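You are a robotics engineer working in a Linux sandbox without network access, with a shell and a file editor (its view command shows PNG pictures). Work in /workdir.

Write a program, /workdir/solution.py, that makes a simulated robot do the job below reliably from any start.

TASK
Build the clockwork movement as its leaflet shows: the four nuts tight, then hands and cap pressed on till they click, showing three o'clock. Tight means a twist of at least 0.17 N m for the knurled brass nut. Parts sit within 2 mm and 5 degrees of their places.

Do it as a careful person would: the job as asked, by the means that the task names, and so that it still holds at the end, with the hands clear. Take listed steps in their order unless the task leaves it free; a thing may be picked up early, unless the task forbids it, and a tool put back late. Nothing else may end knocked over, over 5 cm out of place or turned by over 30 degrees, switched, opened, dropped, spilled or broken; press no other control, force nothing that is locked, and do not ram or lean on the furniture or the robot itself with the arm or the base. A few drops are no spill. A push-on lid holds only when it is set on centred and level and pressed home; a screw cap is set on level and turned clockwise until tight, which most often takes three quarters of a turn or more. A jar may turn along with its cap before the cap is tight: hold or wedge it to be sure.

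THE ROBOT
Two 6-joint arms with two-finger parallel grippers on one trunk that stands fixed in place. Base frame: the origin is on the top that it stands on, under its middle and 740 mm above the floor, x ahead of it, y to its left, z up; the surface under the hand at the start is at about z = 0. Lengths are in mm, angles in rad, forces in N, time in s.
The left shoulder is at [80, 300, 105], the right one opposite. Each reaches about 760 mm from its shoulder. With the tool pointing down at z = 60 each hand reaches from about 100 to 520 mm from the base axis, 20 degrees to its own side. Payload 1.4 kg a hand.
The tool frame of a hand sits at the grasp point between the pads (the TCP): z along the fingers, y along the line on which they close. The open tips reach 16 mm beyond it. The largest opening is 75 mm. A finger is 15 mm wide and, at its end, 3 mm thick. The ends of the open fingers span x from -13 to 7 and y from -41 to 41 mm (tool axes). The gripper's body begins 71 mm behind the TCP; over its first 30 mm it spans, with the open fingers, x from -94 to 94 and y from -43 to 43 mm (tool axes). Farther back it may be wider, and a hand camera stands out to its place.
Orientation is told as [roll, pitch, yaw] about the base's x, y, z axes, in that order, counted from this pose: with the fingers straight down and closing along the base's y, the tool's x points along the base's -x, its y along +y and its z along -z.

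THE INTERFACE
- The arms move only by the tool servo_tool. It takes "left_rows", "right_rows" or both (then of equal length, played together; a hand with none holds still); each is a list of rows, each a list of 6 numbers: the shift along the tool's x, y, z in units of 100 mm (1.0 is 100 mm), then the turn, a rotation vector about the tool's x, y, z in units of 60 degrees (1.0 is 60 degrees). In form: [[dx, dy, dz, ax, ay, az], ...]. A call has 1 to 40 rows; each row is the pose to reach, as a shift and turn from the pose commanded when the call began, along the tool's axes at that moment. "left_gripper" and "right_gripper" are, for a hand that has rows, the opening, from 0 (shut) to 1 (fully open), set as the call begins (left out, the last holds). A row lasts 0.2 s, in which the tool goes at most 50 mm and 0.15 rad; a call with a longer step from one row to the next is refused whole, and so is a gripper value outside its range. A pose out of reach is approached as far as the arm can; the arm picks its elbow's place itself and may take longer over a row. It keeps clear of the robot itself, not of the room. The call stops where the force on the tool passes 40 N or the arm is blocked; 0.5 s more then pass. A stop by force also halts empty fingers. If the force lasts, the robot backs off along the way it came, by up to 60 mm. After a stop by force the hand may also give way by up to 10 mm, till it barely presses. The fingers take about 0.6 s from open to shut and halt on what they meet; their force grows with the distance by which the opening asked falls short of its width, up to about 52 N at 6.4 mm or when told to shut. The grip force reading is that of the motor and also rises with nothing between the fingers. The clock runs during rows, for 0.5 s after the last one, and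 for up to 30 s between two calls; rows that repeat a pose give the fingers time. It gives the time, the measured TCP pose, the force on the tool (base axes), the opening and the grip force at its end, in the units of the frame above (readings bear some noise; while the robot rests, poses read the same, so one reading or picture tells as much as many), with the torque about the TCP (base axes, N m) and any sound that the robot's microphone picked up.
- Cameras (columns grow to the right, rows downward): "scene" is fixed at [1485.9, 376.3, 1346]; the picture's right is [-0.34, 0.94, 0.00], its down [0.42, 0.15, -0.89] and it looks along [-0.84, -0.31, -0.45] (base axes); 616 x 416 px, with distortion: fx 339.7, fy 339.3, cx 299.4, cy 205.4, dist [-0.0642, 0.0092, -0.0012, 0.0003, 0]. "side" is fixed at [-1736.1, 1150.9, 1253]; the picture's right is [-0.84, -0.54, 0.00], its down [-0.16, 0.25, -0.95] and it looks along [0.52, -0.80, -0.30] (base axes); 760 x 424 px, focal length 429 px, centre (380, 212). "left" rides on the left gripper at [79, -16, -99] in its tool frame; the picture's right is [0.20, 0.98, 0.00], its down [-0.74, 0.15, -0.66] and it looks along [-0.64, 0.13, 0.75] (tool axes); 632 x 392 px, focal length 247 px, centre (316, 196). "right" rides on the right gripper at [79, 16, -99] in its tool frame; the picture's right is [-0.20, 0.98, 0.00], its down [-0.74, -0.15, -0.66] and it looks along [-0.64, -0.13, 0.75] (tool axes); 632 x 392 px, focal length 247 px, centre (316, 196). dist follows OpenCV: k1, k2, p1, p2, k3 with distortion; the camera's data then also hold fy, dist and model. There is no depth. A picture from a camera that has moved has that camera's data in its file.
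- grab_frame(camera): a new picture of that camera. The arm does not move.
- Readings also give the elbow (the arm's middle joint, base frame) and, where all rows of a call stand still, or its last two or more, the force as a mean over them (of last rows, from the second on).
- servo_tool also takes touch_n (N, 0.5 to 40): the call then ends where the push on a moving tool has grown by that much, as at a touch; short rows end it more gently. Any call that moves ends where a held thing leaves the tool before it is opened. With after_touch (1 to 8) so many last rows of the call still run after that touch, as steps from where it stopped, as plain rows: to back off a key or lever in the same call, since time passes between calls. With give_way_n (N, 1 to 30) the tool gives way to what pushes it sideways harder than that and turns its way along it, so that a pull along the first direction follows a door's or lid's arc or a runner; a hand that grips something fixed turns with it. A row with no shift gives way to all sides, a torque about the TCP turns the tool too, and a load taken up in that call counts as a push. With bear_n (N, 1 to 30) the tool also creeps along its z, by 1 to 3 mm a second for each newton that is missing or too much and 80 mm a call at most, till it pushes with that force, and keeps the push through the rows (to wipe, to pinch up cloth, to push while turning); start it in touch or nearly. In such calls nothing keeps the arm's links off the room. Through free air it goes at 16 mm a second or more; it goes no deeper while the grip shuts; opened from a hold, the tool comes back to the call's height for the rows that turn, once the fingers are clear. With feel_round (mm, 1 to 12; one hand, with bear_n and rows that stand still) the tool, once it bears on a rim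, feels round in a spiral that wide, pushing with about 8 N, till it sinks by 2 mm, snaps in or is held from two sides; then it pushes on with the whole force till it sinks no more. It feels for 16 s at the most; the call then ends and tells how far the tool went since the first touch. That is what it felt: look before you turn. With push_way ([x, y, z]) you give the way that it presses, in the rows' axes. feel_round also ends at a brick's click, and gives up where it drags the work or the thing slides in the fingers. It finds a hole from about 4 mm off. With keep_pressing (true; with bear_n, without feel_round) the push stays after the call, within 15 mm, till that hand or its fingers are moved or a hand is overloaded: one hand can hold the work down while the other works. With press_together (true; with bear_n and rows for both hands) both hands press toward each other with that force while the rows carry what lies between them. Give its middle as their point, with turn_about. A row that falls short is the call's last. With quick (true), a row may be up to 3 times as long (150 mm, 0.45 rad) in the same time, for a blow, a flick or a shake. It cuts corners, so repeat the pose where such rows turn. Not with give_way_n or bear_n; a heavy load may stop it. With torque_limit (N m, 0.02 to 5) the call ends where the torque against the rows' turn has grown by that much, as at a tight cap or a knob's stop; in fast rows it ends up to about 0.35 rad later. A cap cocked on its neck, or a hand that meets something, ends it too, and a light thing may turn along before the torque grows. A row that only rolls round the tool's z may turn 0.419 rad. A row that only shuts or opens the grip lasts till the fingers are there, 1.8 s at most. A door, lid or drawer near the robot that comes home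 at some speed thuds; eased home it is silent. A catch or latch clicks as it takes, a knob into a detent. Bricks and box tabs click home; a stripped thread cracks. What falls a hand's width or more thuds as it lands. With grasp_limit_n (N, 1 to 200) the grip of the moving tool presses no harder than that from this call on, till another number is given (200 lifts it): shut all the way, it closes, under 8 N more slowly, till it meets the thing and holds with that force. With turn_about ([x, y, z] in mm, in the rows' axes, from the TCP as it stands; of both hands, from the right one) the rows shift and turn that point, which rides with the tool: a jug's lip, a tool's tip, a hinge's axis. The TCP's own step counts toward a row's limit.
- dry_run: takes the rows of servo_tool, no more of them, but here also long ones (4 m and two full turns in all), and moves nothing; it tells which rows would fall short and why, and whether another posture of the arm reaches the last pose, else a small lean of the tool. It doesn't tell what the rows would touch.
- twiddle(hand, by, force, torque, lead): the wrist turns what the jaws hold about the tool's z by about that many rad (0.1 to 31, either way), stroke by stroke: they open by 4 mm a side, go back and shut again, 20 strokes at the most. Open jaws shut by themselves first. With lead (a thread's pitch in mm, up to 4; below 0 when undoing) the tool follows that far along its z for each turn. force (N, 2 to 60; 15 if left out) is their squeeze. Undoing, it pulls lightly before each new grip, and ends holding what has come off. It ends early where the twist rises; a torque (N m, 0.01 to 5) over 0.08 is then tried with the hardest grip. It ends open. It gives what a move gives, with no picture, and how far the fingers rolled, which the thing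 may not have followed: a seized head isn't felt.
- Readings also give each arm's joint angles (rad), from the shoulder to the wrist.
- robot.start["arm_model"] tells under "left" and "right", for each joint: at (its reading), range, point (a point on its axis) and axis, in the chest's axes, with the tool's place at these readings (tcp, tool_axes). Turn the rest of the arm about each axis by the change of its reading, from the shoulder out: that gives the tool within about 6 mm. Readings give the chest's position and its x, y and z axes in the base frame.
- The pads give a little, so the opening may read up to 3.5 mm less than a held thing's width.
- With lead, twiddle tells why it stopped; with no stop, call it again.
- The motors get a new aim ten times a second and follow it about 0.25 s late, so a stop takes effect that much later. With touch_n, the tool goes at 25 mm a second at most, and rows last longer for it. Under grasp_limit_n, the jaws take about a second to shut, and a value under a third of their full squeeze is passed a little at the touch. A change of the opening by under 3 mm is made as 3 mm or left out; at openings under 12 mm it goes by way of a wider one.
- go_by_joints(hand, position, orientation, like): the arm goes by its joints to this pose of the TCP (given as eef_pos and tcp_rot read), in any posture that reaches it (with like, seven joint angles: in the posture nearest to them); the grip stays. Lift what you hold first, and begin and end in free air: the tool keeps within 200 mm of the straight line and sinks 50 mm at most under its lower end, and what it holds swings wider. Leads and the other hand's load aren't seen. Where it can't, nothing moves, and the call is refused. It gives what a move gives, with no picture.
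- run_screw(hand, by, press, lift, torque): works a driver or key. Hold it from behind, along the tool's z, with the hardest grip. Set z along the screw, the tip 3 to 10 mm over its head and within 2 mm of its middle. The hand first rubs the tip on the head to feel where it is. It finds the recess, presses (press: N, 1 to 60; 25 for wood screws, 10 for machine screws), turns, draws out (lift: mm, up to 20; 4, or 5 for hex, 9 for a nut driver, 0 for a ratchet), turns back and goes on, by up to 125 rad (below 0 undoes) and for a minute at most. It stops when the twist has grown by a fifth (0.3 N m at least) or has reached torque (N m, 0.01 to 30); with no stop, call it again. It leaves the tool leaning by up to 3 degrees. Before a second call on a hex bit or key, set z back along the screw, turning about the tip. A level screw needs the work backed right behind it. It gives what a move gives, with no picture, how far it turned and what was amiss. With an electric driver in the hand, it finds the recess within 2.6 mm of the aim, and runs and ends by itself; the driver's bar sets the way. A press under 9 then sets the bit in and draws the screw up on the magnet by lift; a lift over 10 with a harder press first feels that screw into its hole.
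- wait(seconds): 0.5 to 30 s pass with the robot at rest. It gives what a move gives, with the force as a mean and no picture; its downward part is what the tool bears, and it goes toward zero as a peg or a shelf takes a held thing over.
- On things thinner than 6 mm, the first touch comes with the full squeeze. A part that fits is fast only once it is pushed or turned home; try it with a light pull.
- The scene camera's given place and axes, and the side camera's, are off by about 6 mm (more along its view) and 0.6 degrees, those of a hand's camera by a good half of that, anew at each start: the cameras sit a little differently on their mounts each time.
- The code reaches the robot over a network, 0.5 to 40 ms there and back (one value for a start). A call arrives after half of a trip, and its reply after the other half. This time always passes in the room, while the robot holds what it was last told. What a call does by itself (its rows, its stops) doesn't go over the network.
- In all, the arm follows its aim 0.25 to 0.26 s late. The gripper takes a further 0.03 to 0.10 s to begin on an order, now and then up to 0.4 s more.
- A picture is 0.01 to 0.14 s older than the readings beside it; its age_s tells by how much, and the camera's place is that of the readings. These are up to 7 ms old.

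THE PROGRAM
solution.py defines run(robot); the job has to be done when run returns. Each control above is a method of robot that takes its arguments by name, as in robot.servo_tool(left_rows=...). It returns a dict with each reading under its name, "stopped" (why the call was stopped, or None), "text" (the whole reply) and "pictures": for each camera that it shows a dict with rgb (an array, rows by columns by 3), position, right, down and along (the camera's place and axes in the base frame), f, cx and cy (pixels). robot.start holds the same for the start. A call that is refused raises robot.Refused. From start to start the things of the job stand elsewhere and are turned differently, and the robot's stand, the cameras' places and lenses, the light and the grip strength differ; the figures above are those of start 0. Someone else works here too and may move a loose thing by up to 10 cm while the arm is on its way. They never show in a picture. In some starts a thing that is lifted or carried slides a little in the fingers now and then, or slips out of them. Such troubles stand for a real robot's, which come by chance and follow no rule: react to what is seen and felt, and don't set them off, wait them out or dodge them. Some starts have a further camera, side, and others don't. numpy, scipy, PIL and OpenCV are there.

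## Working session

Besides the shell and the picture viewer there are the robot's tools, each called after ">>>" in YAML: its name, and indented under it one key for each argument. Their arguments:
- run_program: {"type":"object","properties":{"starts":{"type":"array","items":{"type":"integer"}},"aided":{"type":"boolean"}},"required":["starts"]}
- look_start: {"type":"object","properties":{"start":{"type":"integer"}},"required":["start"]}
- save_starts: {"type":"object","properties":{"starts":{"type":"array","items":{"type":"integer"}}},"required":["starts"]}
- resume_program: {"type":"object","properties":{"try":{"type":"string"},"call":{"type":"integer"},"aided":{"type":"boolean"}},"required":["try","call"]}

Start 0 reads:
time_s: 0.0
left_eef_pos: [398.9, 296.1, 111.1]
left_tcp_rot: [-0.007, 0.015, 0.0]
left_contact_force: [0.5, 0.1, -0.9]
left_moment: [-0.03, 0.02, -0.01]
left_width: 75.0
left_finger_force: 0.0
left_joint angles: [0.007, 0.449, 0.0, 1.332, 1.377, 1.564, 0.007]
left_elbow: [194.2, 299.2, 342.9]
right_eef_pos: [398.6, -296.7, 119.1]
right_tcp_rot: [0.005, 0.031, -0.002]
right_contact_force: [-0.6, 0.7, 0.2]
right_moment: [0.0, -0.02, -0.01]
right_width: 75.0
right_finger_force: 0.1
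right_joint angles: [0.005, 0.466, 0.0, 1.278, 1.431, 1.566, 0.007]
right_elbow: [198.8, -298.9, 341.1]
chest position: [-0.2, 0.0, 105.0]
chest axes: [[1.0, 0.0, 0.0], [0.0, 1.0, 0.0], [0.0, 0.0, 1.0]]
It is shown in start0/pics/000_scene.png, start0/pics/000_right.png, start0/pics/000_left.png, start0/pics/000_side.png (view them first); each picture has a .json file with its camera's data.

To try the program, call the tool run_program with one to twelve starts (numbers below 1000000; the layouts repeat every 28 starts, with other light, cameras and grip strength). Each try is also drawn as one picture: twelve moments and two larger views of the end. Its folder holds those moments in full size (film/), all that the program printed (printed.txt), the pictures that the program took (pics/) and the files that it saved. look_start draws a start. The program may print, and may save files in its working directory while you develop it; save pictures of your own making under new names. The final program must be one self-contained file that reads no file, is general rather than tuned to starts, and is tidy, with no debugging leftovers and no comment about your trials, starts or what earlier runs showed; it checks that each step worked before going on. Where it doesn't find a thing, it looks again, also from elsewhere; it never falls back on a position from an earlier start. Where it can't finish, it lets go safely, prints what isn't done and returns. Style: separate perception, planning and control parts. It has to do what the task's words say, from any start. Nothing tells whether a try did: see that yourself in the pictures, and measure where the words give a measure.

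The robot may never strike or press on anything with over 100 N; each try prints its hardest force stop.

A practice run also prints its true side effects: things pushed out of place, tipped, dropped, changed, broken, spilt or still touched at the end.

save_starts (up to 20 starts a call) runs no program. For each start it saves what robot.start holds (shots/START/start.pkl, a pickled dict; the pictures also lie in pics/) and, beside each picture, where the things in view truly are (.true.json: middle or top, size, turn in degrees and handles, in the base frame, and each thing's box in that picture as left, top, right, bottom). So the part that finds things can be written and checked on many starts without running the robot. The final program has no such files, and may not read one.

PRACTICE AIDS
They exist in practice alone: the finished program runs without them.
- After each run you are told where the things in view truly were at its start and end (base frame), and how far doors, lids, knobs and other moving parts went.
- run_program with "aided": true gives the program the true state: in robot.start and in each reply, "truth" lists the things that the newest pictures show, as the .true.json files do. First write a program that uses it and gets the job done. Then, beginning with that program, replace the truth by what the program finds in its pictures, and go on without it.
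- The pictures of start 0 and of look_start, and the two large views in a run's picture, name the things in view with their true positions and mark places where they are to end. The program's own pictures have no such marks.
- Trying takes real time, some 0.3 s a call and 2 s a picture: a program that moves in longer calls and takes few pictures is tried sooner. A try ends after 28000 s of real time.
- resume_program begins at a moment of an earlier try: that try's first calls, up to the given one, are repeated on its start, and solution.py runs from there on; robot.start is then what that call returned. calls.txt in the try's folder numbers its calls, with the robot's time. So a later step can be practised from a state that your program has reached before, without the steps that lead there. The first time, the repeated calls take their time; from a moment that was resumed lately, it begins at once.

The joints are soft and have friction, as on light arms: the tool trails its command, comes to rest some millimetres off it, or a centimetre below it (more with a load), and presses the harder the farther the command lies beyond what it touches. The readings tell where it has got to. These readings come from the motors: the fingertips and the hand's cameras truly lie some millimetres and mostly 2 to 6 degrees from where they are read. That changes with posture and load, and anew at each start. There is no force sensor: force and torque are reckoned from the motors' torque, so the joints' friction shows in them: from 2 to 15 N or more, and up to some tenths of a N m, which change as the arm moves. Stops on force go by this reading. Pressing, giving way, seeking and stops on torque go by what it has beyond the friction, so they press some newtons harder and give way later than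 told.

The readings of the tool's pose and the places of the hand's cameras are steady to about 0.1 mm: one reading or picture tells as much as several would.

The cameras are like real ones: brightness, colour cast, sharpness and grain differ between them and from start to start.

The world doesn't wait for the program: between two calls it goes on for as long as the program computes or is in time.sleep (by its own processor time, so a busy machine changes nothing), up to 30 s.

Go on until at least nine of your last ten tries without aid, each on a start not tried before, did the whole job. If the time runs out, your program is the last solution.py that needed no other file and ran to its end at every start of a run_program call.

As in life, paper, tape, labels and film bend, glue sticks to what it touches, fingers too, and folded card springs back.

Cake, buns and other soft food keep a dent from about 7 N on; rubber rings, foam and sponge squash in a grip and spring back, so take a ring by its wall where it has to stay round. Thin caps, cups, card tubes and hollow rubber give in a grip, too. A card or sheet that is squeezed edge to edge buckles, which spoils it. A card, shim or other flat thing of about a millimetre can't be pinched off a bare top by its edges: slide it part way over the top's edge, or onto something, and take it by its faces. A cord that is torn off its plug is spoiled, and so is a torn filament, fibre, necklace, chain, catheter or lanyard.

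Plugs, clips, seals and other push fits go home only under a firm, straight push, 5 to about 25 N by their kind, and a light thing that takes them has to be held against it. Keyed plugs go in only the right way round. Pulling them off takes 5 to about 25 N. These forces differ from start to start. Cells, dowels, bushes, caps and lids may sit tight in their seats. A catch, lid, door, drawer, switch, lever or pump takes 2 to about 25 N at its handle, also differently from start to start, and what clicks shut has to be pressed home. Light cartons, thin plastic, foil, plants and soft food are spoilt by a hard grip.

```bash
cd /workdir; ls -laR . | head -60; nproc; free -g; python3 -V; pip list 2>/dev/null
```

```text
.:
total 16
drwxr-xr-x  4 agent agent 4096 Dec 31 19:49 .
drwxr-xr-x 22 root  root  4096 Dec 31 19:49 ..
drwxr-xr-x  2 agent agent 4096 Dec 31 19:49 pics
drwxr-xr-x  3 agent agent 4096 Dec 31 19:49 start0

./pics:
total 8
drwxr-xr-x 2 agent agent 4096 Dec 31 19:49 .
drwxr-xr-x 4 agent agent 4096 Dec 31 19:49 ..

./start0:
total 12
drwxr-xr-x 3 agent agent 4096 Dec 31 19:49 .
drwxr-xr-x 4 agent agent 4096 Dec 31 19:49 ..
drwxr-xr-x 2 agent agent 4096 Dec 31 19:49 pics

./start0/pics:
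total 1740
drwxr-xr-x 2 agent agent   4096 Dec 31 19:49 .
drwxr-xr-x 3 agent agent   4096 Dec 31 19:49 ..
-rw-r--r-- 1 agent agent    190 Jan  1  1970 000_left.json
-rw-r--r-- 1 agent agent 356224 Jan  1  1970 000_left.png
-rw-r--r-- 1 agent agent    196 Jan  1  1970 000_right.json
-rw-r--r-- 1 agent agent 285906 Jan  1  1970 000_right.png
-rw-r--r-- 1 agent agent    276 Jan  1  1970 000_scene.json
-rw-r--r-- 1 agent agent 441007 Jan  1  1970 000_scene.png
-rw-r--r-- 1 agent agent    199 Jan  1  1970 000_side.json
-rw-r--r-- 1 agent agent 668278 Jan  1  1970 000_side.png
2
               total        used        free      shared  buff/cache   available
Mem:               3           0           3           0           0           3
Swap:              0           0           0
Python 3.13.15
```

View /workdir/start0/pics/000_scene.png

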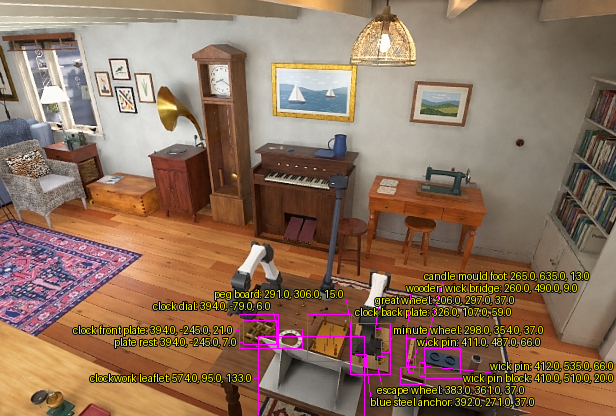

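View /workdir/start0/pics/000_right.png

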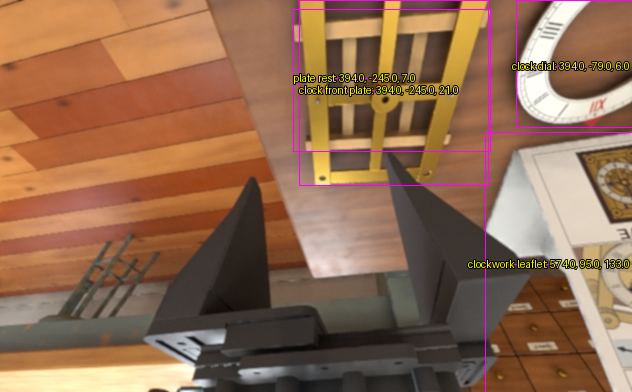

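View /workdir/start0/pics/000_left.png

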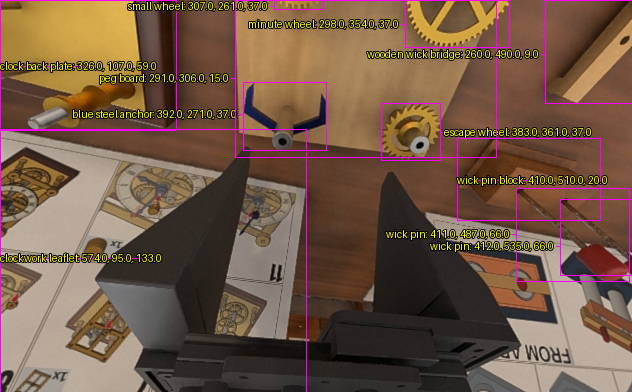

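View /workdir/start0/pics/000_side.png

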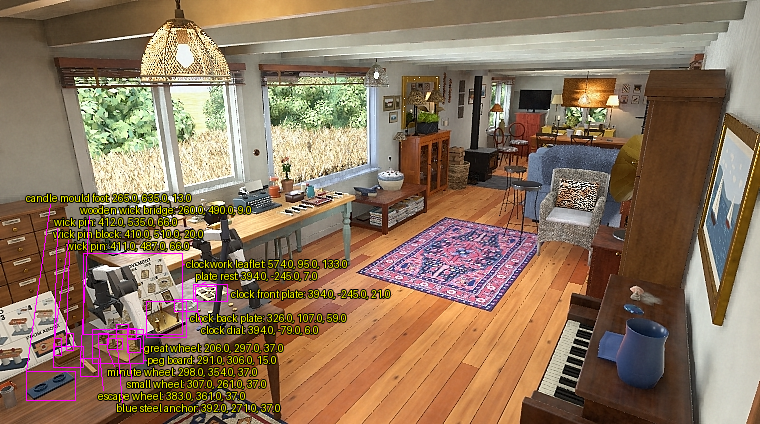

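>>> save_starts:
  starts: [0,1,2,3,4,5,6,7,8,9,10,11,12,13,14,15,16,17,18,19]

```text
shots/0: start.pkl, pics/000_scene.true.json, pics/000_right.true.json, pics/000_left.true.json, pics/000_side.true.json
shots/1: start.pkl, pics/000_scene.true.json, pics/000_right.true.json, pics/000_left.true.json, pics/000_side.true.json
shots/2: start.pkl, pics/000_scene.true.json, pics/000_right.true.json, pics/000_left.true.json, pics/000_side.true.json
shots/3: start.pkl, pics/000_scene.true.json, pics/000_right.true.json, pics/000_left.true.json, pics/000_side.true.json
shots/4: start.pkl, pics/000_scene.true.json, pics/000_right.true.json, pics/000_left.true.json, pics/000_side.true.json
shots/5: start.pkl, pics/000_scene.true.json, pics/000_right.true.json, pics/000_left.true.json, pics/000_side.true.json
shots/6: start.pkl, pics/000_scene.true.json, pics/000_right.true.json, pics/000_left.true.json, pics/000_side.true.json
shots/7: start.pkl, pics/000_scene.true.json, pics/000_right.true.json, pics/000_left.true.json, pics/000_side.true.json
shots/8: start.pkl, pics/000_scene.true.json, pics/000_right.true.json, pics/000_left.true.json, pics/000_side.true.json
shots/9: start.pkl, pics/000_scene.true.json, pics/000_right.true.json, pics/000_left.true.json, pics/000_side.true.json
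shots/10: start.pkl, pics/000_scene.true.json, pics/000_right.true.json, pics/000_left.true.json, pics/000_side.true.json
shots/11: start.pkl, pics/000_scene.true.json, pics/000_right.true.json, pics/000_left.true.json, pics/000_side.true.json
shots/12: start.pkl, pics/000_scene.true.json, pics/000_right.true.json, pics/000_left.true.json, pics/000_side.true.json
shots/13: start.pkl, pics/000_scene.true.json, pics/000_right.true.json, pics/000_left.true.json, pics/000_side.true.json
shots/14: start.pkl, pics/000_scene.true.json, pics/000_right.true.json, pics/000_left.true.json, pics/000_side.true.json
shots/15: start.pkl, pics/000_scene.true.json, pics/000_right.true.json, pics/000_left.true.json, pics/000_side.true.json
shots/16: start.pkl, pics/000_scene.true.json, pics/000_right.true.json, pics/000_left.true.json, pics/000_side.true.json
shots/17: start.pkl, pics/000_scene.true.json, pics/000_right.true.json, pics/000_left.true.json, pics/000_side.true.json
shots/18: start.pkl, pics/000_scene.true.json, pics/000_right.true.json, pics/000_left.true.json, pics/000_side.true.json
shots/19: start.pkl, pics/000_scene.true.json, pics/000_right.true.json, pics/000_left.true.json, pics/000_side.true.json
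```

```bash
cd /workdir; cat start0/pics/*.json; python3 -c "
import numpy, scipy, PIL, cv2
print(numpy.__version__, scipy.__version__, PIL.__version__, cv2.__version__)
import pkgutil
print([m.name for m in pkgutil.iter_modules() if 'site-packages' in str(m.module_finder) or 'dist-packages' in str(m.module_finder)])"; which gcc g++ cc; df -h /workdir
```

```text
{"position": [320.9, 280.7, 212.1], "right": [-0.2029, 0.9792, -0.001], "down": [0.749, 0.1559, 0.644], "along": [0.6307, 0.13, -0.765], "f": 246.9, "cx": 316.0, "cy": 196.0, "age_s": 0.049}{"position": [322.8, -281.1, 221.2], "right": [0.2043, 0.9789, 0.0002], "down": [0.7592, -0.1586, 0.6313], "along": [0.618, -0.1288, -0.7756], "f": 246.9, "cx": 316.0, "cy": 196.0, "age_s": 0.026}{"position": [1485.9, 376.3, 1346.0], "right": [-0.3437, 0.9391, 0.0], "down": [0.4192, 0.1535, -0.8948], "along": [-0.8403, -0.3076, -0.4464], "f": 339.7, "cx": 299.4, "cy": 205.4, "fy": 339.3, "dist": [-0.0642, 0.0092, -0.0012, 0.0003, 0], "model": "radial", "age_s": 0.031}{"position": [-1736.1, 1150.9, 1253.0], "right": [-0.8414, -0.5404, 0.0], "down": [-0.1615, 0.2514, -0.9543], "along": [0.5157, -0.803, -0.2988], "f": 429.0, "cx": 380.0, "cy": 212.0, "age_s": 0.026}2.3.5 1.16.1 12.3.0 4.12.0
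['OpenGL', 'PIL', 'absl', 'etils', 'fsspec', 'glfw', 'importlib_resources', 'mujoco', 'numpy', 'scipy', 'typing_extensions', 'zipp']
Filesystem      Size  Used Avail Use% Mounted on
/dev/vda        252G  1.5G   80G   2% /which: no gcc in (/usr/local/sbin:/usr/local/bin:/usr/sbin:/usr/bin:/sbin:/bin)
which: no g++ in (/usr/local/sbin:/usr/local/bin:/usr/sbin:/usr/bin:/sbin:/bin)
which: no cc in (/usr/local/sbin:/usr/local/bin:/usr/sbin:/usr/bin:/sbin:/bin)
```

```bash
cd /workdir; ls -la shots/0 shots/0/pics; for f in shots/0/pics/*.true.json; do echo $f; cat $f; echo; done; python3 -c "
import pickle
d=pickle.load(open('shots/0/start.pkl','rb'))
for k,v in d.items():
    if k=='pictures':
        for c,p in v.items(): print(c,{a:(b if a!='rgb' else b.shape) for a,b in p.items()})
    else: print(k,v)
"
```

```text
shots/0:
total 3164
drwxr-xr-x  3 agent agent    4096 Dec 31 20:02 .
drwxr-xr-x 22 agent agent    4096 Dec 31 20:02 ..
drwxr-xr-x  2 agent agent    4096 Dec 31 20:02 pics
-rw-r--r--  1 agent agent 3227064 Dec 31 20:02 start.pkl

shots/0/pics:
total 1752
drwxr-xr-x 2 agent agent   4096 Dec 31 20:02 .
drwxr-xr-x 3 agent agent   4096 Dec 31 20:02 ..
-rw-r--r-- 1 agent agent    190 Jan  1  1970 000_left.json
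-rw-r--r-- 1 agent agent 352303 Jan  1  1970 000_left.png
-rw-r--r-- 1 agent agent   2576 Jan  1  1970 000_left.true.json
-rw-r--r-- 1 agent agent    196 Jan  1  1970 000_right.json
-rw-r--r-- 1 agent agent 296142 Jan  1  1970 000_right.png
-rw-r--r-- 1 agent agent   2385 Jan  1  1970 000_right.true.json
-rw-r--r-- 1 agent agent    276 Jan  1  1970 000_scene.json
-rw-r--r-- 1 agent agent 434327 Jan  1  1970 000_scene.png
-rw-r--r-- 1 agent agent   2710 Jan  1  1970 000_scene.true.json
-rw-r--r-- 1 agent agent    199 Jan  1  1970 000_side.json
-rw-r--r-- 1 agent agent 656505 Jan  1  1970 000_side.png
-rw-r--r-- 1 agent agent   2726 Jan  1  1970 000_side.true.json
shots/0/pics/000_left.true.json
{"time_s": 0.0, "things": [{"name": "clock back plate", "centre": [326.0, 107.0, 59.0], "size": [156.0, 216.0, 118.0], "yaw": -92.0, "tilt": 0, "foot_top_z": [0.0, 119.0], "box": [0, 0, 176, 130]}, {"name": "great wheel", "centre": [206.0, 297.0, 37.0], "size": [82.0, 82.0, 54.0], "yaw": -84.0, "tilt": 0, "foot_top_z": [10.0, 64.0]}, {"name": "minute wheel", "centre": [298.0, 354.0, 37.0], "size": [62.0, 62.0, 54.0], "yaw": -84.0, "tilt": 0, "foot_top_z": [10.0, 64.0], "box": [405, 0, 509, 47]}, {"name": "small wheel", "centre": [307.0, 261.0, 37.0], "size": [52.0, 52.0, 54.0], "yaw": -84.0, "tilt": 0, "foot_top_z": [10.0, 64.0], "box": [274, 0, 323, 9]}, {"name": "escape wheel", "centre": [383.0, 361.0, 37.0], "size": [40.0, 40.0, 54.0], "yaw": -84.0, "tilt": 0, "foot_top_z": [10.0, 64.0], "box": [381, 103, 440, 160]}, {"name": "blue steel anchor", "centre": [392.0, 271.0, 37.0], "size": [56.0, 34.0, 54.0], "yaw": -84.0, "tilt": 0, "foot_top_z": [10.0, 64.0], "box": [243, 82, 326, 150]}, {"name": "clock front plate", "centre": [394.0, -245.0, 21.0], "size": [120.0, 178.0, 15.0], "yaw":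 -98.0, "tilt": 0, "foot_top_z": [14.0, 29.0]}, {"name": "clock dial", "centre": [394.0, -79.0, 6.0], "size": [124.0, 133.0, 11.0], "yaw": -78.0, "tilt": 0, "foot_top_z": [0.0, 11.0]}, {"name": "plate rest", "centre": [394.0, -245.0, 7.0], "size": [132.0, 100.0, 14.0], "yaw": -98.0, "tilt": 0, "foot_top_z": [0.0, 14.0]}, {"name": "peg board", "centre": [291.0, 306.0, 15.0], "size": [170.0, 264.0, 30.0], "yaw": -84.0, "tilt": 0, "foot_top_z": [0.0, 30.0], "box": [235, 0, 496, 157]}, {"name": "wick pin", "centre": [411.0, 487.0, 66.0], "size": [15.0, 15.0, 120.0], "yaw": -90.0, "tilt": 2, "foot_top_z": [6.0, 126.0], "box": [516, 188, 629, 281]}, {"name": "wick pin block", "centre": [410.0, 510.0, 20.0], "size": [56.0, 100.0, 40.0], "yaw": 0.0, "tilt": 0, "foot_top_z": [0.0, 40.0], "box": [457, 138, 600, 220]}, {"name": "wick pin", "centre": [412.0, 535.0, 66.0], "size": [15.0, 15.0, 120.0], "yaw": -90.0, "tilt": 2, "foot_top_z": [6.0, 126.0], "box": [560, 199, 632, 275]}, {"name": "wooden wick bridge", "centre": [260.0, 490.0, 9.0], "size": [152.0, 16.0, 18.0], "yaw": -4.0, "tilt": 0, "foot_top_z": [0.0, 18.0], "box": [545, 0, 632, 103]}, {"name": "clockwork leaflet", "centre": [574.0, 95.0, 133.0], "size": [420.0, 193.0, 265.0], "yaw": -90.0, "tilt": 0, "foot_top_z": [0.0, 265.0], "box": [0, 129, 306, 392]}, {"name": "candle mould foot", "centre": [265.0, 635.0, 13.0], "size": [150.0, 80.0, 26.0], "yaw": -90.0, "tilt": 0, "foot_top_z": [0.0, 26.0]}]}
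shots/0/pics/000_right.true.json
{"time_s": 0.0, "things": [{"name": "clock back plate", "centre": [326.0, 107.0, 59.0], "size": [156.0, 216.0, 118.0], "yaw": -92.0, "tilt": 0, "foot_top_z": [0.0, 119.0]}, {"name": "great wheel", "centre": [206.0, 297.0, 37.0], "size": [82.0, 82.0, 54.0], "yaw": -84.0, "tilt": 0, "foot_top_z": [10.0, 64.0]}, {"name": "minute wheel", "centre": [298.0, 354.0, 37.0], "size": [62.0, 62.0, 54.0], "yaw": -84.0, "tilt": 0, "foot_top_z": [10.0, 64.0]}, {"name": "small wheel", "centre": [307.0, 261.0, 37.0], "size": [52.0, 52.0, 54.0], "yaw": -84.0, "tilt": 0, "foot_top_z": [10.0, 64.0]}, {"name": "escape wheel", "centre": [383.0, 361.0, 37.0], "size": [40.0, 40.0, 54.0], "yaw": -84.0, "tilt": 0, "foot_top_z": [10.0, 64.0]}, {"name": "blue steel anchor", "centre": [392.0, 271.0, 37.0], "size": [56.0, 34.0, 54.0], "yaw": -84.0, "tilt": 0, "foot_top_z": [10.0, 64.0]}, {"name": "clock front plate", "centre": [394.0, -245.0, 21.0], "size": [120.0, 178.0, 15.0], "yaw": -98.0, "tilt": 0, "foot_top_z": [14.0, 29.0], "box": [299, 0, 488, 185]}, {"name": "clock dial", "centre": [394.0, -79.0, 6.0], "size": [124.0, 133.0, 11.0], "yaw": -78.0, "tilt": 0, "foot_top_z": [0.0, 11.0], "box": [516, 0, 632, 127]}, {"name": "plate rest", "centre": [394.0, -245.0, 7.0], "size": [132.0, 100.0, 14.0], "yaw": -98.0, "tilt": 0, "foot_top_z": [0.0, 14.0], "box": [293, 9, 490, 151]}, {"name": "peg board", "centre": [291.0, 306.0, 15.0], "size": [170.0, 264.0, 30.0], "yaw": -84.0, "tilt": 0, "foot_top_z": [0.0, 30.0]}, {"name": "wick pin", "centre": [411.0, 487.0, 66.0], "size": [15.0, 15.0, 120.0], "yaw": -90.0, "tilt": 2, "foot_top_z": [6.0, 126.0]}, {"name": "wick pin block", "centre": [410.0, 510.0, 20.0], "size": [56.0, 100.0, 40.0], "yaw": 0.0, "tilt": 0, "foot_top_z":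 [0.0, 40.0]}, {"name": "wick pin", "centre": [412.0, 535.0, 66.0], "size": [15.0, 15.0, 120.0], "yaw": -90.0, "tilt": 2, "foot_top_z": [6.0, 126.0]}, {"name": "wooden wick bridge", "centre": [260.0, 490.0, 9.0], "size": [152.0, 16.0, 18.0], "yaw": -4.0, "tilt": 0, "foot_top_z": [0.0, 18.0]}, {"name": "clockwork leaflet", "centre": [574.0, 95.0, 133.0], "size": [420.0, 193.0, 265.0], "yaw": -90.0, "tilt": 0, "foot_top_z": [0.0, 265.0], "box": [485, 132, 632, 392]}, {"name": "candle mould foot", "centre": [265.0, 635.0, 13.0], "size": [150.0, 80.0, 26.0], "yaw": -90.0, "tilt": 0, "foot_top_z": [0.0, 26.0]}]}
shots/0/pics/000_scene.true.json
{"time_s": 0.0, "things": [{"name": "clock back plate", "centre": [326.0, 107.0, 59.0], "size": [156.0, 216.0, 118.0], "yaw": -92.0, "tilt": 0, "foot_top_z": [0.0, 119.0], "box": [307, 314, 351, 361]}, {"name": "great wheel", "centre": [206.0, 297.0, 37.0], "size": [82.0, 82.0, 54.0], "yaw": -84.0, "tilt": 0, "foot_top_z": [10.0, 64.0], "box": [375, 328, 381, 337]}, {"name": "minute wheel", "centre": [298.0, 354.0, 37.0], "size": [62.0, 62.0, 54.0], "yaw": -84.0, "tilt": 0, "foot_top_z": [10.0, 64.0], "box": [381, 341, 389, 352]}, {"name": "small wheel", "centre": [307.0, 261.0, 37.0], "size": [52.0, 52.0, 54.0], "yaw": -84.0, "tilt": 0, "foot_top_z": [10.0, 64.0]}, {"name": "escape wheel", "centre": [383.0, 361.0, 37.0], "size": [40.0, 40.0, 54.0], "yaw": -84.0, "tilt": 0, "foot_top_z": [10.0, 64.0], "box": [377, 356, 385, 365]}, {"name": "blue steel anchor", "centre": [392.0, 271.0, 37.0], "size": [56.0, 34.0, 54.0], "yaw": -84.0, "tilt": 0, "foot_top_z": [10.0, 64.0], "box": [355, 354, 366, 363]}, {"name": "clock front plate", "centre": [394.0, -245.0, 21.0], "size": [120.0, 178.0, 15.0], "yaw": -98.0, "tilt": 0, "foot_top_z": [14.0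, 29.0], "box": [239, 314, 278, 348]}, {"name": "clock dial", "centre": [394.0, -79.0, 6.0], "size": [124.0, 133.0, 11.0], "yaw": -78.0, "tilt": 0, "foot_top_z": [0.0, 11.0], "box": [277, 329, 302, 348]}, {"name": "plate rest", "centre": [394.0, -245.0, 7.0], "size": [132.0, 100.0, 14.0], "yaw": -98.0, "tilt": 0, "foot_top_z": [0.0, 14.0], "box": [243, 320, 276, 344]}, {"name": "peg board", "centre": [291.0, 306.0, 15.0], "size": [170.0, 264.0, 30.0], "yaw": -84.0, "tilt": 0, "foot_top_z": [0.0, 30.0], "box": [350, 323, 390, 374]}, {"name": "wick pin", "centre": [411.0, 487.0, 66.0], "size": [15.0, 15.0, 120.0], "yaw": -90.0, "tilt": 2, "foot_top_z": [6.0, 126.0], "box": [408, 359, 413, 372]}, {"name": "wick pin block", "centre": [410.0, 510.0, 20.0], "size": [56.0, 100.0, 40.0], "yaw": 0.0, "tilt": 0, "foot_top_z": [0.0, 40.0], "box": [400, 367, 425, 384]}, {"name": "wick pin", "centre": [412.0, 535.0, 66.0], "size": [15.0, 15.0, 120.0], "yaw": -90.0, "tilt": 2, "foot_top_z": [6.0, 126.0], "box": [419, 362, 425, 376]}, {"name": "wooden wick bridge", "centre": [260.0, 490.0, 9.0], "size": [152.0, 16.0, 18.0], "yaw": -4.0, "tilt": 0, "foot_top_z": [0.0, 18.0], "box": [406, 338, 415, 366]}, {"name": "clockwork leaflet", "centre": [574.0, 95.0, 133.0], "size": [420.0, 193.0, 265.0], "yaw": -90.0, "tilt": 0, "foot_top_z": [0.0, 265.0], "box": [258, 336, 364, 419]}, {"name": "candle mould foot", "centre": [265.0, 635.0, 13.0], "size": [150.0, 80.0, 26.0], "yaw": -90.0, "tilt": 0, "foot_top_z": [0.0, 26.0], "box": [424, 348, 460, 373]}]}
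shots/0/pics/000_side.true.json
{"time_s": 0.0, "things": [{"name": "clock back plate", "centre": [326.0, 107.0, 59.0], "size": [156.0, 216.0, 118.0], "yaw": -92.0, "tilt": 0, "foot_top_z": [0.0, 119.0], "box": [146, 301, 186, 337]}, {"name": "great wheel", "centre": [206.0, 297.0, 37.0], "size": [82.0, 82.0, 54.0], "yaw": -84.0, "tilt": 0, "foot_top_z": [10.0, 64.0], "box": [127, 338, 140, 352]}, {"name": "minute wheel", "centre": [298.0, 354.0, 37.0], "size": [62.0, 62.0, 54.0], "yaw": -84.0, "tilt": 0, "foot_top_z": [10.0, 64.0], "box": [107, 338, 122, 349]}, {"name": "small wheel", "centre": [307.0, 261.0, 37.0], "size": [52.0, 52.0, 54.0], "yaw": -84.0, "tilt": 0, "foot_top_z": [10.0, 64.0], "box": [127, 328, 136, 339]}, {"name": "escape wheel", "centre": [383.0, 361.0, 37.0], "size": [40.0, 40.0, 54.0], "yaw": -84.0, "tilt": 0, "foot_top_z": [10.0, 64.0], "box": [98, 333, 108, 344]}, {"name": "blue steel anchor", "centre": [392.0, 271.0, 37.0], "size": [56.0, 34.0, 54.0], "yaw": -84.0, "tilt": 0, "foot_top_z": [10.0, 64.0], "box": [116, 324, 128, 334]}, {"name": "clock front plate", "centre": [394.0, -245.0, 21.0], "size": [120.0, 178.0, 15.0], "yaw": -98.0, "tilt": 0, "foot_top_z": [14.0, 29.0], "box": [193, 284, 227, 301]}, {"name": "clock dial", "centre": [394.0, -79.0, 6.0], "size": [124.0, 133.0, 11.0], "yaw": -78.0, "tilt": 0, "foot_top_z": [0.0, 11.0], "box": [174, 299, 197, 311]}, {"name": "plate rest", "centre": [394.0, -245.0, 7.0], "size": [132.0, 100.0, 14.0], "yaw": -98.0, "tilt": 0, "foot_top_z": [0.0, 14.0], "box": [195, 286, 216, 301]}, {"name": "peg board", "centre": [291.0, 306.0, 15.0], "size": [170.0, 264.0, 30.0], "yaw": -84.0, "tilt": 0, "foot_top_z": [0.0, 30.0], "box": [92, 329, 143, 363]}, {"name": "wick pin", "centre": [411.0, 487.0, 66.0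], "size": [15.0, 15.0, 120.0], "yaw": -90.0, "tilt": 2, "foot_top_z": [6.0, 126.0], "box": [66, 333, 73, 350]}, {"name": "wick pin block", "centre": [410.0, 510.0, 20.0], "size": [56.0, 100.0, 40.0], "yaw": 0.0, "tilt": 0, "foot_top_z": [0.0, 40.0], "box": [53, 346, 83, 367]}, {"name": "wick pin", "centre": [412.0, 535.0, 66.0], "size": [15.0, 15.0, 120.0], "yaw": -90.0, "tilt": 2, "foot_top_z": [6.0, 126.0], "box": [54, 338, 61, 355]}, {"name": "wooden wick bridge", "centre": [260.0, 490.0, 9.0], "size": [152.0, 16.0, 18.0], "yaw": -4.0, "tilt": 0, "foot_top_z": [0.0, 18.0], "box": [80, 358, 98, 376]}, {"name": "clockwork leaflet", "centre": [574.0, 95.0, 133.0], "size": [420.0, 193.0, 265.0], "yaw": -90.0, "tilt": 0, "foot_top_z": [0.0, 265.0], "box": [83, 253, 182, 334]}, {"name": "candle mould foot", "centre": [265.0, 635.0, 13.0], "size": [150.0, 80.0, 26.0], "yaw": -90.0, "tilt": 0, "foot_top_z": [0.0, 26.0], "box": [26, 371, 75, 400]}]}
stopped None
text time_s: 0.0
left_eef_pos: [398.9, 296.1, 111.1]
left_tcp_rot: [-0.007, 0.015, 0.0]
left_contact_force: [0.5, 0.1, -0.9]
left_moment: [-0.03, 0.02, -0.01]
left_width: 75.0
left_finger_force: 0.0
left_joint angles: [0.007, 0.449, 0.0, 1.332, 1.377, 1.564, 0.007]
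left_elbow: [194.2, 299.2, 342.9]
right_eef_pos: [398.6, -296.7, 119.1]
right_tcp_rot: [0.005, 0.031, -0.002]
right_contact_force: [-0.6, 0.7, 0.2]
right_moment: [0.0, -0.02, -0.01]
right_width: 75.0
right_finger_force: 0.1
right_joint angles: [0.005, 0.466, 0.0, 1.278, 1.431, 1.566, 0.007]
right_elbow: [198.8, -298.9, 341.1]
chest position: [-0.2, 0.0, 105.0]
chest axes: [[1.0, 0.0, 0.0], [0.0, 1.0, 0.0], [0.0, 0.0, 1.0]]
time_s 0.0
left_eef_pos [398.9, 296.1, 111.1]
left_tcp_rot [-0.007, 0.015, 0.0]
left_contact_force [0.5, 0.1, -0.9]
left_moment [-0.03, 0.02, -0.01]
left_width 75.0
left_finger_force 0.0
left_joint angles [0.007, 0.449, 0.0, 1.332, 1.377, 1.564, 0.007]
left_elbow [194.2, 299.2, 342.9]
right_eef_pos [398.6, -296.7, 119.1]
right_tcp_rot [0.005, 0.031, -0.002]
right_contact_force [-0.6, 0.7, 0.2]
right_moment [0.0, -0.02, -0.01]
right_width 75.0
right_finger_force 0.1
right_joint angles [0.005, 0.466, 0.0, 1.278, 1.431, 1.566, 0.007]
right_elbow [198.8, -298.9, 341.1]
chest position [-0.2, 0.0, 105.0]
chest axes [[1.0, 0.0, 0.0], [0.0, 1.0, 0.0], [0.0, 0.0, 1.0]]
scene {'position': array([1485.9,  376.3, 1346. ]), 'right': array([-0.3437,  0.9391,  0.    ]), 'down': array([ 0.4192,  0.1535, -0.8948]), 'along': array([-0.8403, -0.3076, -0.4464]), 'f': 339.7, 'cx': 299.4, 'cy': 205.4, 'fy': 339.3, 'dist': array([-0.0642,  0.0092, -0.0012,  0.0003,  0.    ]), 'model': 'radial', 'age_s': 0.031, 'rgb': (416, 616, 3)}
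right {'position': array([ 322.8, -281.1,  221.2]), 'right': array([2.043e-01, 9.789e-01, 2.000e-04]), 'down': array([ 0.7592, -0.1586,  0.6313]), 'along': array([ 0.618 , -0.1288, -0.7756]), 'f': 246.9, 'cx': 316.0, 'cy': 196.0, 'age_s': 0.026, 'rgb': (392, 632, 3)}
left {'position': array([320.9, 280.7, 212.1]), 'right': array([-0.2029,  0.9792, -0.001 ]), 'down': array([0.749 , 0.1559, 0.644 ]), 'along': array([ 0.6307,  0.13  , -0.765 ]), 'f': 246.9, 'cx': 316.0, 'cy': 196.0, 'age_s': 0.049, 'rgb': (392, 632, 3)}
side {'position': array([-1736.1,  1150.9,  1253. ]), 'right': array([-0.8414, -0.5404,  0.    ]), 'down': array([-0.1615,  0.2514, -0.9543]), 'along': array([ 0.5157, -0.803 , -0.2988]), 'f': 429.0, 'cx': 380.0, 'cy': 212.0, 'age_s': 0.026, 'rgb': (424, 760, 3)}
arm_model {'left': {'at': [0.00733, 0.44838, 0.0, 1.33221, 1.37672, 1.56416, 0.00716], 'range': [[-2.58309, 3.01942], [-1.53589, 2.05949], [0.0, 0.0], [0.03491, 3.05433], [-1.53589, 1.53589], [0.03491, 3.10669], [-2.05949, 2.05949]], 'point': [[60.0, 300.0, -40.9], [80.0, 299.8, 0.0], [80.0, 299.8, 0.0], [194.4, 299.0, 237.9], [446.6, 297.2, 245.6], [484.9, 296.9, 171.0], [444.8, 297.0, 136.3]], 'axis': [[0.0, 0.0, -1.0], [0.0073, 1.0, 0.0], [0.0, 0.0, 0.0], [0.0073, 1.0, 0.0], [0.0073, 1.0, 0.0], [0.9999, -0.0073, -0.0157], [0.0158, 0.0065, 0.9999]], 'slides': [False, False, False, False, False, False, False], 'tcp': [398.8, 296.1, 6.0], 'tool_axes': [[-0.9999, 0.0002, 0.0158], [0.0001, 1.0, -0.0065], [-0.0158, -0.0065, -0.9999]]}, 'right': {'at': [0.00611, 0.46583, 0.0, 1.27741, 1.43065, 1.56573, 0.00768], 'range': [[-2.58309, 3.01942], [-1.53589, 2.05949], [0.0, 0.0], [0.03491, 3.05433], [-1.53589, 1.53589], [0.03491, 3.10669], [-2.05949, 2.05949]], 'point': [[60.0, -300.0, -40.9], [80.0, -299.9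, 0.0], [80.0, -299.9, 0.0], [198.6, -299.1, 235.9], [450.2, -297.6, 253.0], [487.3, -297.4, 177.8], [446.7, -297.5, 143.8]], 'axis': [[0.0, 0.0, 1.0], [-0.006, 1.0, 0.0], [0.0, 0.0, 0.0], [-0.006, 1.0, 0.0], [-0.006, 1.0, 0.0], [-0.9995, -0.006, 0.0322], [-0.0322, 0.0048, -0.9995]], 'slides': [False, False, False, False, False, False, False], 'tcp': [398.5, -296.8, 14.2], 'tool_axes': [[-0.9995, 0.0017, 0.0322], [0.0018, 1.0, 0.0047], [-0.0322, 0.0048, -0.9995]]}}
```

>>> save_starts:
  starts: [20,21,22,23,24,25,26,27]

```text
shots/20: start.pkl, pics/000_scene.true.json, pics/000_right.true.json, pics/000_left.true.json, pics/000_side.true.json
shots/21: start.pkl, pics/000_scene.true.json, pics/000_right.true.json, pics/000_left.true.json, pics/000_side.true.json
shots/22: start.pkl, pics/000_scene.true.json, pics/000_right.true.json, pics/000_left.true.json, pics/000_side.true.json
shots/23: start.pkl, pics/000_scene.true.json, pics/000_right.true.json, pics/000_left.true.json, pics/000_side.true.json
shots/24: start.pkl, pics/000_scene.true.json, pics/000_right.true.json, pics/000_left.true.json, pics/000_side.true.json
shots/25: start.pkl, pics/000_scene.true.json, pics/000_right.true.json, pics/000_left.true.json, pics/000_side.true.json
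shots/26: start.pkl, pics/000_scene.true.json, pics/000_right.true.json, pics/000_left.true.json, pics/000_side.true.json
shots/27: start.pkl, pics/000_scene.true.json, pics/000_right.true.json, pics/000_left.true.json, pics/000_side.true.json
```

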